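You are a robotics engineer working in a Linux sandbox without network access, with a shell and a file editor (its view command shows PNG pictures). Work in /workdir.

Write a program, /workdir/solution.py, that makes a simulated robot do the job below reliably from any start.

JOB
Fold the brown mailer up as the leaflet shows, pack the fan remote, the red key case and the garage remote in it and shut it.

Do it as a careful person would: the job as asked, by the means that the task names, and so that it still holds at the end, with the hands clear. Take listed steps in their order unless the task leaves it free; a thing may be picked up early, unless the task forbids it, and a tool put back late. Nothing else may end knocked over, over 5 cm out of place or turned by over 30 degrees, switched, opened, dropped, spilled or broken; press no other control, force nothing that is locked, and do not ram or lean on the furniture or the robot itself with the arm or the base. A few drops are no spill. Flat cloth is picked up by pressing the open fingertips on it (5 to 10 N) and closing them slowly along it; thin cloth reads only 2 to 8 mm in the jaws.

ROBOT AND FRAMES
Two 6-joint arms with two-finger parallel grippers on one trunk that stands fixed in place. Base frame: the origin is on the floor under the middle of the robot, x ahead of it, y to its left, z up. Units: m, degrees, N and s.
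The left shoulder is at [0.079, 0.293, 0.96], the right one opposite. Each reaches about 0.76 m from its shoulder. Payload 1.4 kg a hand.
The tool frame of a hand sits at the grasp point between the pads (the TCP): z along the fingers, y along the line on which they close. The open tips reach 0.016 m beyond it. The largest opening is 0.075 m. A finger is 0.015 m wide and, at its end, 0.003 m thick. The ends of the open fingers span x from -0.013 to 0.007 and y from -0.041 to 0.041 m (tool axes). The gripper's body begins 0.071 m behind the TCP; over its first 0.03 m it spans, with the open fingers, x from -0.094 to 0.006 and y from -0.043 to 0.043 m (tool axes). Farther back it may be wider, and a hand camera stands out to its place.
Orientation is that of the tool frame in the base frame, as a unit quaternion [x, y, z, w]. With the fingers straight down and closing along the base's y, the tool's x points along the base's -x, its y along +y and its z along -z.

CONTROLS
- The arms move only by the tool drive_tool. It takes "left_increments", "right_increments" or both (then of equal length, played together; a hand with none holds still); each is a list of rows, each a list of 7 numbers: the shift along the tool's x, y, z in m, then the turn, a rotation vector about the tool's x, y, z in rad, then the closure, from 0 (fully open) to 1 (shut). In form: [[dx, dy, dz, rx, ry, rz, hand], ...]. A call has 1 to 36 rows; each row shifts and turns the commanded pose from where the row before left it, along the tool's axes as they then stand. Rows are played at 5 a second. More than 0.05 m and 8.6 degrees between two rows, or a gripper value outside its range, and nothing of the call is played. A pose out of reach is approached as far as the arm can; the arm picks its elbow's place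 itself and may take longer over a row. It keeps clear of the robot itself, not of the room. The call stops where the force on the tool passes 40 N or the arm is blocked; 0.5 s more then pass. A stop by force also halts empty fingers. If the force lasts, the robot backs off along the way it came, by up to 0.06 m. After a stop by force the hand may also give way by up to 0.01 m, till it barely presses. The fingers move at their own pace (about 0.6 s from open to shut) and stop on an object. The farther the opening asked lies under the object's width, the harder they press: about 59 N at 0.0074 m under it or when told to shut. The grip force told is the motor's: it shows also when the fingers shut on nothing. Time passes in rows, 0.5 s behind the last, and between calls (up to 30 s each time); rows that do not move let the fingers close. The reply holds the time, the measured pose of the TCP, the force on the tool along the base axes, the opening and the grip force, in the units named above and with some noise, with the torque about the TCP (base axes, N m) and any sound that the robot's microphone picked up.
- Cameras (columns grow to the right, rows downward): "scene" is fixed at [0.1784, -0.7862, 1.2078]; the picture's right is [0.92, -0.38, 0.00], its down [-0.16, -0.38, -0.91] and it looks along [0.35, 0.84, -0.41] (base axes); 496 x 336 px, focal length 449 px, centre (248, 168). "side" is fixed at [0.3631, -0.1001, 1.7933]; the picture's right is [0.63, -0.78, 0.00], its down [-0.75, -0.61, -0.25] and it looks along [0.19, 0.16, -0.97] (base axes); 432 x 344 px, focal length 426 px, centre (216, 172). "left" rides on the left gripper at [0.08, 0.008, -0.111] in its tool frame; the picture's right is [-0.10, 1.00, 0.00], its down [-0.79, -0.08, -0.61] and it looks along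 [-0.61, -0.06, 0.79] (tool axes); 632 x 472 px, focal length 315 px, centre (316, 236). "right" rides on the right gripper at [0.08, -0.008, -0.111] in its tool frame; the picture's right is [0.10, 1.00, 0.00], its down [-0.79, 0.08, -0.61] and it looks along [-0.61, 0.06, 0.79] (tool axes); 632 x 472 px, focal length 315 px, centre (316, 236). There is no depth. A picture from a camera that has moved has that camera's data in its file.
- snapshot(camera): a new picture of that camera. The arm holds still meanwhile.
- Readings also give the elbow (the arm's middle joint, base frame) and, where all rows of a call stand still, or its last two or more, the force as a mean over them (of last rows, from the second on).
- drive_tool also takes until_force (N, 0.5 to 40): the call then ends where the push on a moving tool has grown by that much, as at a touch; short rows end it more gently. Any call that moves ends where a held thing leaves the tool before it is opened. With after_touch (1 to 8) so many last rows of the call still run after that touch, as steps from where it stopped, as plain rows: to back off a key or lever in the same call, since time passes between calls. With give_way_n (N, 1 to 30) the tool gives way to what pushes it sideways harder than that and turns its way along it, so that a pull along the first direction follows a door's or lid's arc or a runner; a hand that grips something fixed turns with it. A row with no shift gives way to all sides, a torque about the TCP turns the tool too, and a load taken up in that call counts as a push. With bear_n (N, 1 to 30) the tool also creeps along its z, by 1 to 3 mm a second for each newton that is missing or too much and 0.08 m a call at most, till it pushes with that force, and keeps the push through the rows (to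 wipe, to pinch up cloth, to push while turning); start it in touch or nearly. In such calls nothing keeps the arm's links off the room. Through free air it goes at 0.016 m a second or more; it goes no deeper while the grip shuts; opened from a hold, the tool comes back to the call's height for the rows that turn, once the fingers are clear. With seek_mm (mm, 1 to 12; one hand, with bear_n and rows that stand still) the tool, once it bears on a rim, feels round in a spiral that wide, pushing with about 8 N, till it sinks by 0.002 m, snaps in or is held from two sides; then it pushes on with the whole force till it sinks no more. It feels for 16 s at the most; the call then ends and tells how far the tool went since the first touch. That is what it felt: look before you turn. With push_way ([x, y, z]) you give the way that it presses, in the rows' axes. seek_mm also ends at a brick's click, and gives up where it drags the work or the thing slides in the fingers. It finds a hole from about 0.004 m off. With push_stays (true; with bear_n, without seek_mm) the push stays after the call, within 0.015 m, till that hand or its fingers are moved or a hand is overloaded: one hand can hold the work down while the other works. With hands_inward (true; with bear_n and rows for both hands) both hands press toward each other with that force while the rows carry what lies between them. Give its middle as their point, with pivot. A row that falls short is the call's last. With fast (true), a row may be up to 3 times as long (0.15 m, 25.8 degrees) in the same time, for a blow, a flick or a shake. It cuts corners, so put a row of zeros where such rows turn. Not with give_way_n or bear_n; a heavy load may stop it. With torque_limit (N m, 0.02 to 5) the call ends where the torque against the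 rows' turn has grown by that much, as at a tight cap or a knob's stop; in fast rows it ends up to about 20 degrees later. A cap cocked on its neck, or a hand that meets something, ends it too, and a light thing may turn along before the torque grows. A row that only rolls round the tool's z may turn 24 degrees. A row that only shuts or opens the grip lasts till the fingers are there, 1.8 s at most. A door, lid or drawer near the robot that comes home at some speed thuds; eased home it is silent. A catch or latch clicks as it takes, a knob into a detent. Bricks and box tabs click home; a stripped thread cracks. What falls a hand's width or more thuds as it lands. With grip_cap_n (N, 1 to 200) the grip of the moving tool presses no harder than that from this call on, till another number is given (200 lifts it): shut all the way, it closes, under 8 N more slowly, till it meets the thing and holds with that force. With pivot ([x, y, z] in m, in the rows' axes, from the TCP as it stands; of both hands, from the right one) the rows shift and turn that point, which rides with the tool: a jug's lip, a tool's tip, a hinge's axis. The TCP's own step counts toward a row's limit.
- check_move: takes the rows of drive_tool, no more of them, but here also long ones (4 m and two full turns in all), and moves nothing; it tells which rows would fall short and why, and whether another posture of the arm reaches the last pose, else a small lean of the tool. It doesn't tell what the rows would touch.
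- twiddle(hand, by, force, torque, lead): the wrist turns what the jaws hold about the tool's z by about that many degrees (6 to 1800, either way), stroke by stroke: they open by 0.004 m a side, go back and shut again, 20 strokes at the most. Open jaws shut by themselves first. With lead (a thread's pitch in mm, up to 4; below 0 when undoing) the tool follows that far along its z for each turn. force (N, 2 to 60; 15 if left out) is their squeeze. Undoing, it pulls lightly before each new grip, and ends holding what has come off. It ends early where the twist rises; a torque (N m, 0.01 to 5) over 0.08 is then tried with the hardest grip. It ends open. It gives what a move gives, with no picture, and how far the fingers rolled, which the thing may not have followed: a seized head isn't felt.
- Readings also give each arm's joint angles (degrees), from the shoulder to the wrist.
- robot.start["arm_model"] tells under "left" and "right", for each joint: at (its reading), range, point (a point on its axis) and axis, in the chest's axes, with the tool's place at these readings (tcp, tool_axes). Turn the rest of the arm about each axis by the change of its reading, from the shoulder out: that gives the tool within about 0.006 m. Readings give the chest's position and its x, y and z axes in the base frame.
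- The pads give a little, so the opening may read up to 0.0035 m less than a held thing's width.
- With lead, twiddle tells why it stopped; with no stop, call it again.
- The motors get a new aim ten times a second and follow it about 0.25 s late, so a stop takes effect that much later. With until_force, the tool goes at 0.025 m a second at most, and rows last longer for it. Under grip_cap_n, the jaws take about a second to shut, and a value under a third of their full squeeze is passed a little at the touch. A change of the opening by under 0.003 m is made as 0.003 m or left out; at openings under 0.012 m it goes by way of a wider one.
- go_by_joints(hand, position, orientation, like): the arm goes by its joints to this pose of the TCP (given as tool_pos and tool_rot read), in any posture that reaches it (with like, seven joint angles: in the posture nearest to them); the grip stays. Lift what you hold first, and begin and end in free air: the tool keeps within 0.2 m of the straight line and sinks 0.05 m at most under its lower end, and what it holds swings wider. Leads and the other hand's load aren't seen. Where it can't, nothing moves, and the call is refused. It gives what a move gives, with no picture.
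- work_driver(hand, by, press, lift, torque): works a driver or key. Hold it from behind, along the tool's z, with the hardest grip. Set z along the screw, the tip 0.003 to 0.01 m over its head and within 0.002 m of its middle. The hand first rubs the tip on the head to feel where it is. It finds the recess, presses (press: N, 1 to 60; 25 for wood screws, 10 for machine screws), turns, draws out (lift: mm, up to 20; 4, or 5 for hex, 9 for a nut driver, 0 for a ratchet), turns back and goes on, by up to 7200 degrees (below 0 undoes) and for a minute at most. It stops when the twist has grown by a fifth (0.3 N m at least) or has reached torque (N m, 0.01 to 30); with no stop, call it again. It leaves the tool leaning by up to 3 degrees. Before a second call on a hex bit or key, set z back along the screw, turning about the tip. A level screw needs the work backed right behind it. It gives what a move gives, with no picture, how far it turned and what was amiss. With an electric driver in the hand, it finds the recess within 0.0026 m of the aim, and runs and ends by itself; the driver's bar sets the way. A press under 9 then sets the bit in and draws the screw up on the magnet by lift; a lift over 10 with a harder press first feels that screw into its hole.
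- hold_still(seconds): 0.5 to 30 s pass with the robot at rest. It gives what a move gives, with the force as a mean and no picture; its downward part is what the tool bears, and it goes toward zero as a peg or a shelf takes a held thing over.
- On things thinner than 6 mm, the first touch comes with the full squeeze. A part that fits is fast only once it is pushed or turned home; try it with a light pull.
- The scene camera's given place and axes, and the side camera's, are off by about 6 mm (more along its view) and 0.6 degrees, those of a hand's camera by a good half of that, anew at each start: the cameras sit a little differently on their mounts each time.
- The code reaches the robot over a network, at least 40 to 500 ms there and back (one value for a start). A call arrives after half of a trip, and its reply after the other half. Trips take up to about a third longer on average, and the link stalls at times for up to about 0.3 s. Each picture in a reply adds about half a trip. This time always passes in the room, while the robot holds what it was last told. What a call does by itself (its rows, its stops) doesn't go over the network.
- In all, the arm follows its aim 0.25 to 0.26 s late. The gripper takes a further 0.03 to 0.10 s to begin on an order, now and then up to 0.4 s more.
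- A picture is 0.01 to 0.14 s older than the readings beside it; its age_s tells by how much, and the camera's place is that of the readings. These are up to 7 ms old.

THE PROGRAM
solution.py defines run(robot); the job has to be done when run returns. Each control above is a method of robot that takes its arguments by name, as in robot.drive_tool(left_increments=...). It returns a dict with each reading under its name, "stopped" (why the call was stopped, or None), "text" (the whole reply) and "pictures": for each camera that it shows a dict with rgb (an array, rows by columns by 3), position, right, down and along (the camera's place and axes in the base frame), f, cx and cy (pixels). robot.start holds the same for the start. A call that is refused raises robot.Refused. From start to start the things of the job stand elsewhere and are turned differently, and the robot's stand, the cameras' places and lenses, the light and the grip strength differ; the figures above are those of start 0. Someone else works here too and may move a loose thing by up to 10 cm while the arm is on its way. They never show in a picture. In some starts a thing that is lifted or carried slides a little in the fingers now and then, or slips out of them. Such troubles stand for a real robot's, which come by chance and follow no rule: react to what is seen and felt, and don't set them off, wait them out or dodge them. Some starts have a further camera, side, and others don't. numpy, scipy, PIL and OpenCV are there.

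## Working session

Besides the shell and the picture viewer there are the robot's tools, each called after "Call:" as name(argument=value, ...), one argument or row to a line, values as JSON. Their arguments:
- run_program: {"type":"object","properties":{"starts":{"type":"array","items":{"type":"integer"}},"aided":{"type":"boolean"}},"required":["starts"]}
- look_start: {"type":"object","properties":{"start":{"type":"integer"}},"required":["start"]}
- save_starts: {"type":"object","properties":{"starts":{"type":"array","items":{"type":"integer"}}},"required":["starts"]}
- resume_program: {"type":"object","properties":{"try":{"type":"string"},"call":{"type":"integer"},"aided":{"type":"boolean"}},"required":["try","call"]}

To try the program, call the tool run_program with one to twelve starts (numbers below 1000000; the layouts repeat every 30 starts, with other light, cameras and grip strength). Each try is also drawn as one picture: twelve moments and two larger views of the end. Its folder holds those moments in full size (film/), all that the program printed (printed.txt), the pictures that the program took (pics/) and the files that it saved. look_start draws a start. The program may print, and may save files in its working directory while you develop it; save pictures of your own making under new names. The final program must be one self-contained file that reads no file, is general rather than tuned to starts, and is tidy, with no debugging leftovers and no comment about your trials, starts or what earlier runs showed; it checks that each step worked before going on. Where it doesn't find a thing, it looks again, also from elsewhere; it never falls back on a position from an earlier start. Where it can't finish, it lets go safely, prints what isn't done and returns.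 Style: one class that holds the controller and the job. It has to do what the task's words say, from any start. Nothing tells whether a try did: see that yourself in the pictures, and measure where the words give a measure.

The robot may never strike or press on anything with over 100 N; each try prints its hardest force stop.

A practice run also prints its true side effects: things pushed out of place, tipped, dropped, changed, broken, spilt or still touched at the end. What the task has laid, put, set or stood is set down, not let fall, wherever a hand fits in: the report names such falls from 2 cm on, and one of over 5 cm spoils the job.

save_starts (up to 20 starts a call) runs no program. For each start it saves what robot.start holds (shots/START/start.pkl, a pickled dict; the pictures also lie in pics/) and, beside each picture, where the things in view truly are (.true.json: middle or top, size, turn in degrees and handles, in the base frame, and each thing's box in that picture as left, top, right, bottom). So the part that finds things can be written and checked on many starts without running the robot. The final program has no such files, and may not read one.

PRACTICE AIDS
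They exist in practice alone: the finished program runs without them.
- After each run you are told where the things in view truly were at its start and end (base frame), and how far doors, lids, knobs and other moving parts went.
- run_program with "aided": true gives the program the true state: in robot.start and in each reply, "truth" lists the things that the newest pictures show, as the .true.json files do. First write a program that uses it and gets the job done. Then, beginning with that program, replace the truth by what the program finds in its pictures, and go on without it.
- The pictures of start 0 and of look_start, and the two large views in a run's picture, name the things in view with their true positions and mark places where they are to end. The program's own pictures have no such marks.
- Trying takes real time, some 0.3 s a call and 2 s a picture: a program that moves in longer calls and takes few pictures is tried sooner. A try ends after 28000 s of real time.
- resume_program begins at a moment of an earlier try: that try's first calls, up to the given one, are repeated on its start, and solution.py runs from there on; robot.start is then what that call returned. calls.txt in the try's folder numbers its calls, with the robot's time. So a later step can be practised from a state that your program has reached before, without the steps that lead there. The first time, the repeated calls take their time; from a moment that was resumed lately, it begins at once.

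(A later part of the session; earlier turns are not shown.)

```bash
cd /workdir && cut -c1-220 runs/085_start23/trace.txt | sed 's/other\[[^]]*\]//; s/ tilt 0//'
```

```text
  WARN 352 STOOD -3 right
  WARN 357 STOOD -1 right
  361 . grips 2.3 2.7
  369 [4] t570 q332 [378.   5.] -1 *FW90 *BW88 LFE81 LBE88 RI20 | err [ 0.6 -0.3] 0.3
== braced call 369 t 569.6 real 52
  372 . [7] r tip[  4 -188  82] e[-2 -1 -5] r[-0 1 0] F[ 1 -1 2] w39.7 :  d[-1.  0.] -0
  375 . [9] r tip[ 25 -169  51] e[-1 -0 -3] r[0 0 0] F[-3 0 3] w39.7 :  d[-1.  0.] -0
  378 . [11] r tip[ 25 -111  58] e[-1 -2 -5] r[-0 1 -0] F[-2 -4 -4] w54.6 : RO90 RT6 d[-1.  0.] 1
  381 . [13] r tip[ 25 -109  58] e[-1 -4 -5] r[-1 1 -0] F[-1 -7 0] w54.6 : RO90 RT13 RI28 d[0. 0.] 1
  384 . [15] r tip[ 29 -107  60] e[ 2 -7 -2] r[-1 -0 -1] F[-3 -7 5] w48.9 : RBE90 RO90 RT18 RI29 d[1. 1.] 2
  387 . [17] r tip[ 35 -103  65] e[ 9 -9 2] r[-1 -1 -2] F[-1 -4 6] w40.3 : RBE90 RO90 RT35 RI30 d[1. 1.] 2
  390 . [19] r tip[ -1 -121  29] e[-27 -32 -32] r[-7 6 -1] F[-3 -3 2] w28.3 : RO82 RT14 d[1. 2.] 2
  393 . [21] r tip[  6 -122  25] e[-20 -41 -25] r[-8 5 -2] F[-4 -6 3] w30.7 : RO90 RT22 d[1. 2.] 2
  396 . [23] r tip[ 20 -126  29] e[ -6 -46 -4] r[-9 2 -3] F[ -6 -11 12] w30.0 : RBE91 RO90 RT33 d[6. 7.] 4
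  399 . [25] r tip[ 24 -122  28] e[ -2 -36  4] r[-7 1 -3] F[-3 -8 11] w17.0 : RBE91 RO90 RT30 d[6. 7.] 4
  401 . [27] 260 r tip[ 24 -122  28] e[ -2 -36  4] r[-7 1 -3] F[-3 -8 11] w17.0 : RBE91 RO90 RT30 d[6. 7.] 4
  404 . [29] r tip[ 25 -131  38] e[ -4 -42 13] r[-9 1 -2] F[ -4 -10 14] w28.8 : RFE95 RBE94 RO91 RT51 d[6. 8.] 4
  407 . [31] r tip[ 27 -117  31] e[ -2 -27  6] r[-7 1 -1] F[-3 -7 9] w0.0 : RFE94 RBE91 RO90 RT44 d[6. 8.] 4
  409 . [33] squeezed 0.0: RFE94 RBE91 RO90 RT44 d[6. 8.] 4
  412 . [35] r tip[ 27 -113  28] e[ -2 -23  3] r[-5 1 -1] F[-2 -4 4] w0.0 : RFE94 RBE91 RO90 RT42 d[6. 8.] 4
  415 . [37] r tip[ 27 -119  29] e[ -2 -29  4] r[-6 1 -1] F[-2 -5 7] w12.2 : RFE94 RBE93 RO90 RT41 d[6. 9.] 4
  418 . [39] r tip[ 27 -117  27] e[ -2 -27  4] r[-6 1 -2] F[-3 -5 8] w12.2 : RFE94 RBE93 RO90 RT38 d[6. 9.] 4
  421 . [41] r tip[ 28 -111  24] e[ -1 -21  4] r[-4 0 -2] F[-4 -6 10] w0.0 : RBE90 RO90 RT37 d[6. 9.] 4
  424 . [43] r tip[ 29 -115  21] e[ -0 -26  6] r[-4 0 -2] F[-4 -9 27] w0.0 : RFE93 RBE93 RO90 RT40 d[6. 9.] 4
  424 press 13 r tip[ 29 -115  21] e[ -0 -26  6] r[-4 0 -2] F[-4 -9 27] w0.0 
  427 . [45] r tip[ 28 -118  16] e[ -1 -29  1] r[-5 0 -2] F[-4 -9 30] w0.0 : RFE95 RBE94 RO91 RT42 RI25 d[6. 9.] 4
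  427 press 20 r tip[ 28 -118  16] e[ -1 -29  1] r[-5 0 -2] F[-4 -9 30] w0.0 
  STOP 428 stopped in row 3 (right hand): the force on the tool passed its limit at 48 N (the readings are from after the stop); the commande
Traceback (most recent call last):
  File "/workdir/rig.py", line 117, in trial
    try: job(d)
         ~~~^^^
  File "solution.py", line 4, in job
    self.brace();self.mark('braced');self.fine=3;self.peeks=('side','right');self.roll(RIGHT)
                                                                             ~~~~~~~~~^^^^^^^
  File "/workdir/job.py", line 270, in roll
    self.move({side: [astride(15, 0, press)] * 4}, step=4)
    ~~~~~~~~~^^^^^^^^^^^^^^^^^^^^^^^^^^^^^^^^^^^^^^^^^^^^^
  File "/workdir/rig.py", line 60, in move
    super().move({h:aims[i:i+n]},step,swing,**kw);s.peek(s.hands(h))
    ~~~~~~~~~~~~^^^^^^^^^^^^^^^^^^^^^^^^^^^^^^^^^
  File "/workdir/core.py", line 285, in move
    raise RuntimeError(self.reading['stopped'])
RuntimeError: stopped in row 3 (right hand): the force on the tool passed its limit at 48 N (the readings are from after the stop); the commanded pose is now the measured one
== end call 428 t 603.9 real 134
```

```bash
cd /workdir && wc -l core.py see.py prep.py job.py rig.py && cat job.py
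```

```text
  394 core.py
  309 see.py
  318 prep.py
  492 job.py
  125 rig.py
 1638 total
from prep import *

CARRIAGE = np.array([5.0, 0.0, -62.0])
EARS = ('front ear', 'back ear')


class Job(Prep):
    def __init__(self, robot):
        super().__init__(robot)
        self.taken_from, self.packed = {}, []
        self.tries = Counter()

    # ---- holding the mailer ---------------------------------------------------------------------

    def hold_floor(self, side, x=0.0, y=25.0, hand=facing(0, 30), press=20.0, width=50.0):
        self.travel({side: self.at((x, side * y, 130), hand, width)}, grip_cap_n=200)
        self.confirm()
        self.move({side: self.at((x, side * y, 15), hand, width)})
        self.move({side: [self.at((x, side * y, 1), hand, width), self.at((x, side * y, 2), hand, width, -press * UP)]}, step=6)

    def withdraw(self, side, by=90.0):
        self.move({side: [raised(self.aim[side], 0), raised(self.aim[side], by)]})

    def hold_wall(self, side):
        def aim(height, width, press=0.0):
            return self.at((-4, side * 89.7, height), facing(0, 51), width, -press * UP, point=TIP)

        self.travel({side: [self.at((-30, side * 170, 130), facing(0, 45), 40, point=TIP), aim(100, 40)]}, grip_cap_n=200)
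        self.confirm()
        self.move({side: aim(46, 40)}, step=12)
        self.settle(side)
        self.move({side: [aim(46, 0)] * 6 + [aim(46, 0, 8)]}, grip_cap_n=35)
        if not 6 < self.read_width(side) < 16:
            raise RuntimeError('the fingers missed the side wall')

    def let_go(self, side):
        aim = raised(self.aim[side], 0)
        self.move({side: [aim] + [aim._replace(width=34)] * 3 + [raised(aim._replace(width=34), 65)]}, step=12)
        self.travel({side: self.at((-30, side * 200, 130), facing(0, 45), 40, point=TIP)})

    def shift(self):
        """Take the mailer by its front wall and slide it back to its site."""
        def aim(box, side, width):
            angle = self.angles['front']
            tip = apply(folded({'front': angle})['front'], (-98, side * 42, CARD / 2))
            return aim_in(box, tip, ry(angle - 90) @ facing(-90 * side, 27), width, point=TIP)

        side = next((side for side in (RIGHT, LEFT) if self.within_reach(side, [aim(self.box, side, 30)])), RIGHT)
        start, end = aim(self.box, side, 30), aim(self.site, side, 0)
        self.travel({side: [raised(backed(start, 45), 50), backed(start, 45)]}, grip_cap_n=200)
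        self.confirm()
        self.move({side: start}, step=10)
        self.settle(side)
        self.move({side: [start._replace(width=0)] * 6}, grip_cap_n=25)
        self.move({side: end}, step=8, swing=3)
        self.settle(side)
        self.move({side: [end._replace(width=30)] * 3 + [backed(end._replace(width=30), 50)]}, step=12)
        self.box = self.site

    # ---- folding --------------------------------------------------------------------------------

    def pinch_up(self, side, hand, crease, outward, length, angle, end, ahead=18):
        """Take a panel between its crease and its edge and tip it up about the crease."""
        crease, outward = np.array([*crease, 0.0]), np.array([*outward, 0.0])
        axis, finger, press = np.cross(outward, UP), -np.sign(hand[:, 1] @ outward), 15.0
        tilt = max(-2.5, angle - ahead)
        span = length * np.cos(np.radians(angle - tilt))
        wide = OPEN if tilt < 0 else span + 11

        def inner(inside, height, tilt, width, force=0.0):
            return self.at(crease - inside * outward + height * UP, turn(axis, tilt) @ hand, width, -force * UP, finger)

        def landed(width, height, force=0.0):
            aim = inner(9 - (wide - width) / 2 if tilt < 0 else 5, height + 2, tilt, width, force)
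            return aim._replace(point=aim.point - [0, finger * 14 * (tilt < 0), 0])

        self.travel({side: [raised(backed(landed(wide, 7), 30), 55), backed(landed(wide, 7), 30)]}, grip_cap_n=200)
        self.confirm()
        self.move({side: landed(wide, 7)}, step=12)
        self.settle(side)
        self.move({side: [landed(wide, -1), landed(wide, 0.5, press)]}, step=4)
        self.move({side: [landed(width, 0.5, press) for width in (*np.linspace(wide, span, 4)[1:], span, span)]})
        self.move({side: [landed(span, 0.5, press)._replace(width=span - 18)] * 4}, grip_cap_n=11)
        width = self.read_width(side)
        inside = (crease - self.where(side, inner(0, 0, tilt, width).point)) @ outward
        self.move({side: [inner(inside, 2, t, width, press)._replace(width=span - 18) for t in (tilt, end)]}, swing=3)
        self.wait(3)
        self.peek(f'pinch w {width:.1f} inside {inside:.1f} -> {self.read_width(side):.1f}')
        opened = min(OPEN, width + 14)
        self.move({side: [inner(inside, 2, end, width, press * 0.7)._replace(width=opened)] * 3}, grip_cap_n=200)
        self.move({side: inner(inside, 2, end, width)._replace(width=opened)})
        self.move({side: [backed(self.aim[side], 35), raised(backed(self.aim[side], 35), 35)]})

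    def lift_back(self):
        angle = self.angles['back']
        self.pinch_up(RIGHT, facing(90), (59, -115), (1, 0), 60, angle, np.clip(angle + 36, 28, 52), ahead=6)
        return [{'back': 18}]

    def raise_back(self):
        """Slip the lower finger under the wing and the lid, and swing them up with it."""
        def aim(angle, force=0.0):
            along, tilt, dip, width = (np.interp(angle, [24, 60, 100], values)
                                       for values in ((178, 156, 138), (105, 85, 68), (15, 10, 2), (72, 50, 30)))
            pose, hand = folded({'back': angle})['lid'], ry(98 - angle) @ facing(90, tilt) @ rx(dip)
            return self.at(apply(pose, (along, -64, -1.5)), hand, width, force * pose[:3, 2], -1)

        def under(out):
            hand = ry(78) @ facing(90, 105) @ rx(15)
            return self.at((186 - out / 4, -out, 16), hand, 72, finger=-1)

        start = self.angles['back']
        self.travel({RIGHT: raised(under(170), 90)})
        self.hold_floor(LEFT, -38, 50, facing(-45, 42), 16, 40)
        self.move({RIGHT: under(170)})
        self.settle(RIGHT)
        self.move({RIGHT: [under(85)] + [aim(angle, angle / 32) for angle in np.linspace(start, 118, 14)]}, step=14)
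        self.wait(7)
        self.peek('back')
        self.move({RIGHT: [aim(angle, max(0, angle - 65) / 16) for angle in np.linspace(110, 50, 7)] + [backed(aim(48), 100)]})
        self.withdraw(RIGHT, 60)
        self.withdraw(LEFT)
        return [{'back': 58}, {'back': start}]

    def lift_front(self):
        angle = self.angles['front']
        tilt, end = (0, 30) if angle < 5 else (25, 40)
        self.pinch_up(RIGHT, facing(90, tilt), (-59, -50), (-1, 0), 63, angle, end)
        return [{'front': 18}]

    def raise_front(self):
        """Hook a finger under the front wall's edge and, once the wall has passed it, push on its outer face."""
        def aim(angle, force=0.0):
            hand, pose = ry(-np.interp(angle, [70, 110], [20, 0])) @ facing(90, 30), folded({'front': angle})['front']
            normal, way = pose[:3, 2], hand @ UP
            way = way - max(0.0, way @ normal) * (normal - pose[:3, 0])
            tip = apply(pose, (-122, -66, CARD / 2)) - CARD * normal + 13 * way / np.linalg.norm(way)
            return self.at(tip, hand, OPEN, force * normal, 1)

        first = self.angles['front']
        start = aim(first)._replace(pose=frame(position=self.box[:3, :3] @ (-15, 0, 0)) @ aim(first).pose)
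        self.travel({RIGHT: raised(start, 60)})
        self.hold_floor(LEFT, 10, 35, facing(-90, 35))
        self.move({RIGHT: start})
        self.move({RIGHT: [aim(angle, angle / 20) for angle in np.linspace(first, 114, 16)]}, step=12)
        self.wait(6)
        self.peek('front')
        self.move({RIGHT: [aim(angle, max(0, angle - 70) / 8) for angle in np.linspace(114, 50, 8)]}, step=12)
        self.withdraw(RIGHT)
        self.withdraw(LEFT)
        return [{'front': 62}, {'front': first}]

    def fold_ears(self, side):
        """Push the ears of one side round with the shut fingers."""
        hand, ears = facing(-90 * side, 52), [(ear, side) for ear in EARS if self.angles[ear, side] < 78]
        self.travel({side: self.at((-30, side * 220, 130), facing(-60 * side, 40))})
        self.hold_floor(-side)
        for ear in ears:
            wall = PANELS[ear][0]
            way, end = (1, 152) if wall == 'back' else (-1, 144)

            def aim(angle, force=0.0):
                pose = folded({wall: self.angles[wall], ear: angle})[ear]
                return self.at(apply(pose, (way * 87, side * 128, -4)), hand, 0, force * pose[:3, 2], point=TIP)

            start = self.at((way * 112, side * 128, 26), hand, point=TIP)
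            self.move({side: [raised(backed(start, 60), 50), backed(start, 60), start]})
            self.move({side: [aim(angle, angle / 60) for angle in np.linspace(0, end, 11)]}, step=12)
            self.wait(5)
            self.peek('ear')
            self.move({side: [aim(130, 1.2), aim(105, 0.4), aim(80), backed(aim(80), 60)]})
        self.withdraw(-side, 120)
        return [{ear: 86 for ear in ears}, {ear: 40 for ear in ears}]

    def lift_side(self, side):
        angle = self.angles['inner', side] + self.angles['top', side] + self.angles['outer', side]
        self.pinch_up(side, facing(0, 23), (-12, side * 163.2), (0, side), 60, angle, 37)
        return [{('inner', side): 16}]

    def raise_side(self, side):
        """Plough under a side's lifted edge with the shut fingers and push its outer wall up."""
        def aim(out, height, push=0.0):
            return self.at((0, side * out, height), rx(-48 * side) @ facing(0, 20), 0, (0, -side * push, 0.4 * push), -side)

        self.travel({side: aim(238, 110)})
        if side == RIGHT:
            self.hold_floor(LEFT)
        else:
            self.hold_wall(RIGHT)
        self.move({side: aim(238, 10)})
        self.settle(side)
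        self.move({side: [aim(216, 10), aim(204, 24, 1), aim(186, 36, 1)]}, step=8)
        self.move({side: [aim(160, 42, 1.5), aim(135, 45, 2), aim(110, 47, 3), aim(88, 47, 4)]}, step=10)
        self.wait(5)
        self.peek('side')
        self.move({side: [aim(105, 47, 1), aim(135, 45), backed(aim(135, 45), 40)]})
        if side == RIGHT:
            self.withdraw(LEFT, 120)
        else:
            self.let_go(RIGHT)
        return [{('outer', side): 54, ('inner', side): 24}, {('outer', side): 0, ('inner', side): 15}]

    def brace(self):
        """Stand the front and back walls upright and leave the left hand holding both by their left ears.

        It grips the back ear and lays its fingers down on the front ear, while the right hand holds the front wall.
        """
        def wall(angle, width=0.0, press=0.0):
            tip = apply(folded({'front': angle})['front'], (-95, -42, CARD / 2))
            return self.at(tip, ry(angle - 90) @ facing(90, 27), width, -press * UP, point=TIP)

        def ear(angle, bend, width=0.0, press=0.0):
            name = 'back ear', LEFT
            move = folded({'back': angle, name: bend})[name] @ inverse(folded({'back': 88, name: 90})[name])
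            aim = self.at(apply(move, (33, 90, 34)), move[:3, :3] @ facing(0, 55), width, -press * UP, point=TIP)
            return aim._replace(point=np.array([5.0, 0.0, -28.0]))

        front, back, bend = self.angles['front'], self.angles['back'], self.angles['back ear', LEFT]
        starts = {LEFT: ear(back, bend, 30), RIGHT: wall(front, 30)}
        self.travel({side: [raised(backed(aim, 45), 50), backed(aim, 45)] for side, aim in starts.items()}, grip_cap_n=200)
        self.confirm()
        self.move(starts, step=10)
        for side in SIDES:
            self.settle(side)
        self.move({side: [aim._replace(width=0)] * 6 for side, aim in starts.items()}, grip_cap_n=25)
        self.peek(f'grips {self.read_width(1):.1f} {self.read_width(-1):.1f}')
        if not all(1 < self.read_width(side) < 6 for side in SIDES):
            raise RuntimeError('the fingers missed the front wall or the back ear')
        shares = np.linspace(0, 1, 8)
        self.move({RIGHT: [wall(front + t * (91 - front), 0, 4 + 6 * t) for t in shares]}, step=6, swing=4)
        self.move({LEFT: [ear(back + t * (88 - back), bend + t * (90 - bend), 0, 2 * t) for t in shares]}, step=6, swing=4)
        self.move({LEFT: ear(89, 90, 0, 16)})
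        self.move({RIGHT: [wall(91), wall(91, 30), wall(91, 30), backed(wall(91, 30), 50), raised(backed(wall(91, 30), 50), 60)]})
        self.travel({RIGHT: self.at((-20, -210, 170), rx(40) @ facing(0, 35), 50)})
        self.angles.update({'front': 88, 'back': 89, ('back ear', LEFT): 90})
        self.look({'front': 88, 'back': 89})

    def unbrace(self):
        opened = raised(self.aim[LEFT], 1)._replace(width=24)
        self.move({LEFT: [raised(self.aim[LEFT], 0), opened, opened, raised(backed(opened, 20), 15), raised(backed(opened, 40), 70)]}, step=12)

    def roll(self, side):
        """Roll an inner wall over its ears, squeeze it upright and press on its top with the jaws' root."""
        def hand(lean):
            return rx(-lean * side) @ facing(0, 42)

        def rolled(total, moment=0.0):
            top, lever = np.clip(total - 122, 0, 92), np.interp(total, [200, 245], [13, 44])
            pose = folded({('outer', side): 90, ('top', side): top, ('inner', side): total - 90 - top})['inner', side]
            tip = apply(pose, (22, side * (163.2 + lever), -1.5))
            lean = np.interp(total, [120, 150, 180, 210, 240, 270], [55, 50, 35, 20, 5, 0])
            width = (94.7 - side * tip[1]) / np.cos(np.radians(lean)) + np.interp(total, [120, 180, 215], [45, 12, -1.5])
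            return self.at(tip, hand(lean), width, moment / (lever + 6) * pose[:3, 2], -side)

        def astride(height, width, press=0.0, lean=0.0):
            return self.at((29, side * 89.7, height), hand(lean), width, -press * UP, point=TIP)._replace(point=CARRIAGE)

        face = apply(folded(self.angles)['inner', side], (22, side * 178, -16))
        outside = self.at(face, hand(55), 40, finger=-side)
        self.move({side: [raised(backed(outside, 30), 20), outside]}, grip_cap_n=15)
        self.move({side: rolled(120, 30)}, step=12)
        self.move({side: [rolled(total, 120) for total in np.linspace(120, 260, 21)]}, step=8, swing=5)
        self.peek(f'260 {self.hands(side)}')
        clicks = self.clicks
        self.move({side: astride(25, self.aim[side].width + 12, lean=-10)}, swing=4)
        self.move({side: [astride(25, 0, 2, -10)] * 10}, grip_cap_n=45)
        self.peek(f'squeezed {self.read_width(side):.1f}')
        self.move({side: [astride(25, 0, lean=-5), astride(25, 13, lean=-3), astride(23, 13)]}, swing=5)
        self.move({side: [astride(20, 0)] * 6}, grip_cap_n=7)
        for press in (13, 20, 26):
            self.move({side: [astride(15, 0, press)] * 4}, step=4)
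            self.tell(f'press {press} {self.hands(side)}')
            if self.clicks > clicks:
                break
        self.move({side: [astride(15, 15, 14)] * 5}, step=4)
        self.peek('seated')
        self.move({side: [astride(22, 15)] + [astride(24, OPEN)] * 4 + [backed(astride(50, OPEN, lean=10), 40), backed(astride(90, OPEN, lean=25), 60)]})

    def roll_side(self, side):
        if side == RIGHT:
            self.brace()
            self.roll(RIGHT)
            self.unbrace()
        else:
            self.travel({LEFT: self.at((-20, 210, 170), rx(-40) @ facing(0, 35), 50)})
            self.hold_wall(RIGHT)
            self.roll(LEFT)
            self.let_go(RIGHT)
        sprung = {('outer', side): 52, ('top', side): 54, ('inner', side): 62}
        return [{name: 90 for name in self.held_by(side)}, sprung if side == LEFT else {**sprung, 'front': 55, 'back': 50}]

    @staticmethod
    def held_by(side):
        """The creases that a side's tabs hold square."""
        return ['front', 'back'] + [(name, side) for name in ('outer', 'top', 'inner', *EARS)]

    # ---- packing --------------------------------------------------------------------------------

    def slot(self, side, name):
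        """Where across the mailer a thing goes, and how high: beside those that are in, or else on them."""
        taken = [apply(inverse(self.box) @ self.things[other], np.c_[oblong(*np.outer(THINGS[other], (-0.5, 0.5)).ravel()), np.zeros(4)])[:, 1]
                 for other in self.packed]
        for y in side * np.r_[50, -50, 0, 2, -2, 4, -4, 45:-50:-5]:
            if all(max(corners.min() - y, y - corners.max()) > THINGS[name][1] / 2 + 4 for corners in taken):
                return y, CARD
        return 0, CARD + 17

    def pack(self, name):
        """Carry a thing low to the mailer, see how it sits in the fingers and set it down inside."""
        grip = next((grip for grip in self.grips(name, PACKING_TILTS) if grip[0] * apply(inverse(self.box), grip[1][:3, 3])[1] > 0), None)
        if grip is None:
            return self.put_aside(name)
        side, pose, hand = grip
        self.pick(name, side, pose, hand)
        x, y, _ = self.where(side)
        way = [frame(position=(-5, side * 190, height)) for height in (26, 84)]
        if x > 0 and side * y < 190:
            way.insert(0, frame(self.box[:3, :3].T @ pose[:3, :3], (x, side * 190, 26)))
        self.carry(side, [self.way_to(self.box @ stop, hand, 0)[2] for stop in way])
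        held = self.true_pose(side) @ inverse(self.way_to(np.eye(4), hand, 0)[2].pose)
        seen, found = self.find(name, [self.view(HAND[side])], held, 27)
        slid = np.clip((inverse(held) @ seen)[0, 3], -25, 25) if found > 12 else 0
        self.tell(f'held {name} {found:.0f} {(inverse(held) @ seen)[:2, 3]} {heading_of(inverse(held) @ seen):.0f}')
        y, z = self.slot(side, name)
        lean = np.clip(y / 5, -10, 10)
        aim = self.at((2 - slid, y, z + 5 + abs(lean) / 3), rx(lean) @ hand)
        self.carry(side, [raised(aim, 84 - z)])
        self.things[name] = self.box @ frame(position=(2, y, z))
        self.set_down(side, aim)
        self.travel({side: self.at((-45, y / 2 + 15 * side, 110), facing(0, 10), OPEN)})
        self.things[name], found = self.find(name, self.views_of(self.things[name][:3, 3]), self.things[name], 18)
        self.tell(f'inbox {name} {found:.0f}', name)
        self.packed.append(name)

    def inside(self, name):
        x, y, _ = apply(inverse(self.box), self.things[name][:3, 3])
        return abs(x) < 40 and abs(y) < 70

    # ---- shutting -------------------------------------------------------------------------------

    def bend_flap(self):
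        """Grip the tuck flap and bend it as far as the wrist goes."""
        def aim(angle, width=0.0):
            move = folded({'back': 90, 'lid': lid - angle / 6, 'flap': angle})['flap'] @ inverse(folded({'back': 90})['flap'])
            return self.at(apply(move, (59, -40, 207)), move[:3, :3] @ facing(90, 40), width, point=TIP)

        lid, first = self.angles['lid'], self.angles['flap']
        start = aim(first, 50)
        self.hold_wall(LEFT)
        self.travel({RIGHT: backed(start, 70)}, grip_cap_n=200)
        self.move({RIGHT: start}, step=12)
        self.move({RIGHT: [start._replace(width=0)] * 6}, grip_cap_n=25)
        self.move({RIGHT: [aim(angle) for angle in np.linspace(first, 90, 12)]}, swing=5)
        self.wait(6)
        self.peek(f'bent {self.read_width(RIGHT):.1f}')
        self.move({RIGHT: [aim(70), aim(54), aim(54, 30), aim(54, 30), backed(aim(54, 30), 60)]}, swing=5)
        self.let_go(LEFT)
        return [{'flap': 49}, {'flap': first}]

    def crease_flap(self):
        """Pinch the bent flap toward the lid, well past square, since it springs back."""
        def aim(angle, force=0.0, off=0.0):
            pose = folded({'back': 90, 'flap': angle})['flap']
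            tip = apply(pose, (272.5, -25, -1.5 - off))
            width = min(OPEN, 60 - tip[0] + np.interp(angle, [70, 110], [20, 0]))
            return self.at(tip, facing(90, 35), width, force * pose[:3, 2], 1)

        first = self.angles['flap']
        self.hold_wall(LEFT)
        self.travel({RIGHT: [self.at((10, -170, 240), facing(90, 35), OPEN), raised(aim(first, 0, 12), 30)]}, grip_cap_n=20)
        self.move({RIGHT: aim(first, 0, 12)})
        self.move({RIGHT: [aim(angle, 4) for angle in np.linspace(first, 143, 10)]}, step=6)
        self.wait(6)
        self.peek(f'flap {self.read_width(RIGHT):.1f}')
        self.move({RIGHT: [aim(115, 1.5), aim(95), aim(85, 0, 8), raised(aim(85, 0, 8), 50)]})
        self.travel({RIGHT: self.at((0, -200, 230), facing(90, 35), OPEN)})
        self.let_go(LEFT)
        return [{'flap': 87}, {'flap': first}]

    def crease_wing(self, side):
        """Sweep a wing round with one finger and pinch it toward the lid."""
        name = 'wing', side

        def aim(angle, force=0.0, off=0.0):
            give = force * np.interp(angle, [0, 30, 60, 100], [3, 7, 6, 0])
            pose = folded({'back': 90, name: angle})[name]
            tip = apply(pose, (177, side * np.interp(angle, [60, 120], [122, 116]), -2.5 - off)) - (give, 0, 0)
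            width = min(60, 60 - tip[0] + np.interp(angle, [60, 110], [30, 0]))
            return self.at(tip, facing(-90 * side, np.interp(angle, [0, 100], [56, 69])), width, force * pose[:3, 2], -side)

        first = self.angles[name]
        self.hold_wall(-side)
        self.travel({side: [self.at((10, side * 220, 200), facing(-90 * side, 50), 50), backed(aim(first, 0, 16), 50)]}, grip_cap_n=20)
        self.move({side: aim(first, 0, 16)})
        self.move({side: [aim(angle, 2) for angle in np.linspace(first, 152, 17)]}, step=8)
        self.wait(6)
        self.peek(f'wing {self.read_width(side):.1f}')
        self.move({side: [aim(125, 1), aim(105), aim(85, 0, 8), backed(aim(85, 0, 8), 70)]})
        self.let_go(-side)
        return [{name: 89}, {name: first}]

    def shut_lid(self):
        """Steer the lid down with the flap pinched to it till the flap is in, then press it home."""
        def inward(lid):
            return folded({'back': 90, 'lid': lid})['lid'][:3, 2]

        def steer(lid, push=0.0, flap=116.0, off=0.0, loose=0.0):
            poses, pitch = folded({'back': 90, 'lid': lid, 'flap': flap}), ry(-0.55 * lid)
            tip = apply(poses['flap'], (264.5, -10, -1.5 - off))
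            width = (apply(poses['lid'], (200, 0, 0)) - tip) @ inward(lid) / (pitch[:, 0] @ inward(lid)) - 1.5
            force = push * inward(lid) - (not off) * poses['lid'][:3, 0]
            return self.at(tip, pitch @ facing(90, 35), width + loose, force, 1)

        def press(lid, force):
            pose = folded({'back': 90, 'lid': lid})['lid']
            return self.at(apply(pose, (216, -10, 0)), facing(90, 35), 50, force * inward(lid), -1)

        push, lid = 0.0, min(60, self.angles['lid'])
        start = steer(lid, 0, self.angles['flap'], 12, 16)
        self.travel({RIGHT: [self.at((10, -170, 240), facing(90, 35), 50), raised(start, 40)]}, grip_cap_n=20)
        self.confirm()
        self.move({RIGHT: start})
        self.move({RIGHT: steer(lid)}, step=5)
        for goal in [goal for goal in (12, 24, 36, 48, 58, 66, 72, 72) if goal > lid]:
            self.move({RIGHT: [steer(angle, push + (angle - lid) / 30) for angle in np.linspace(lid, goal, 4)[1:]]}, step=7)
            push, lid = push + (goal - lid) / 30 + 0.8 * self.lag(RIGHT, inward(goal))[1], goal
            self.peek(f'lid {goal} push {push:.1f} w {self.read_width(RIGHT):.1f}', goal > 50)
        self.move({RIGHT: press(73, push)}, step=7)
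        self.move({RIGHT: [press(lid, push + 1) for lid in (80, 85, 90)] + [press(90, 12)] * 3}, step=5)
        self.wait(6)
        self.peek('pressed')
        self.withdraw(RIGHT)
        return [{'lid': 90, 'flap': 90}, {'lid': 54, 'flap': 75}]

    # ---- the job --------------------------------------------------------------------------------

    def next_step(self):
        """The first step that is not done yet, with its arguments; None when all are."""
        angles, (distance, turned) = self.angles, offset_between(self.site, self.box)
        if angles['lid'] > 84:
            return None
        flat, formed = angles['back'] < 8 and not self.tries['lift_back',], ('outer', LEFT) in self.locked
        astray = distance > (8 if flat else 30) or abs(turned) > (2.5 if flat else 8)
        if astray or not formed:
            for name in self.in_the_way():
                return 'put_aside', name
        if astray:
            return ('drag',) if angles['front'] < 36 else ('shift',)
        for wall in ('back', 'front'):
            if angles[wall] < 36:
                return (('lift_' if angles[wall] < (17 if wall == 'back' else 14) else 'raise_') + wall,)
        for side in SIDES:
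            if min(angles[ear, side] for ear in EARS) < 72 and angles['outer', side] < 30:
                return 'fold_ears', side
        for side in (RIGHT, LEFT):
            if ('outer', side) not in self.locked:
                lifted = sum(angles[name, side] for name in ('outer', 'top', 'inner'))
                return 'roll_side' if angles['outer', side] > 35 else 'raise_side' if lifted > 13 else 'lift_side', side
        for name in THINGS:
            if name not in self.packed:
                return 'pack', name
        if angles['flap'] < 78 and angles['lid'] < 30:
            return ('bend_flap',) if angles['flap'] < 35 else ('crease_flap',)
        for side in (RIGHT, LEFT):
            if angles['wing', side] < 80 and angles['lid'] < 30:
                return 'crease_wing', side
        return ('shut_lid',)

    def take_step(self, step, *arguments):
        """Do a step, clear the view and see what came of it."""
        try:
            guesses = getattr(self, step)(*arguments)
        except RuntimeError as trouble:
            print(f'{step}: {trouble}')
            guesses = None
            self.retreat()
        with suppress(RuntimeError):
            self.park()
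        self.look(*guesses or ())
        if step == 'roll_side' and self.angles['outer', arguments[0]] > 80:
            self.locked.update(self.held_by(*arguments))
            self.angles.update(dict.fromkeys(self.locked, 90.0))
        if step in ('put_aside', 'pack') and arguments[0] not in self.packed:
            self.locate(*arguments)
            if step == 'pack' and self.inside(*arguments):
                self.packed += arguments

    def work(self):
        while step := self.next_step():
            self.tries[step] += 1
            if self.tries[step] > (16 if step == ('drag',) else 6):
                raise RuntimeError(f'{step[0]} did not succeed')
            self.take_step(*step)
```

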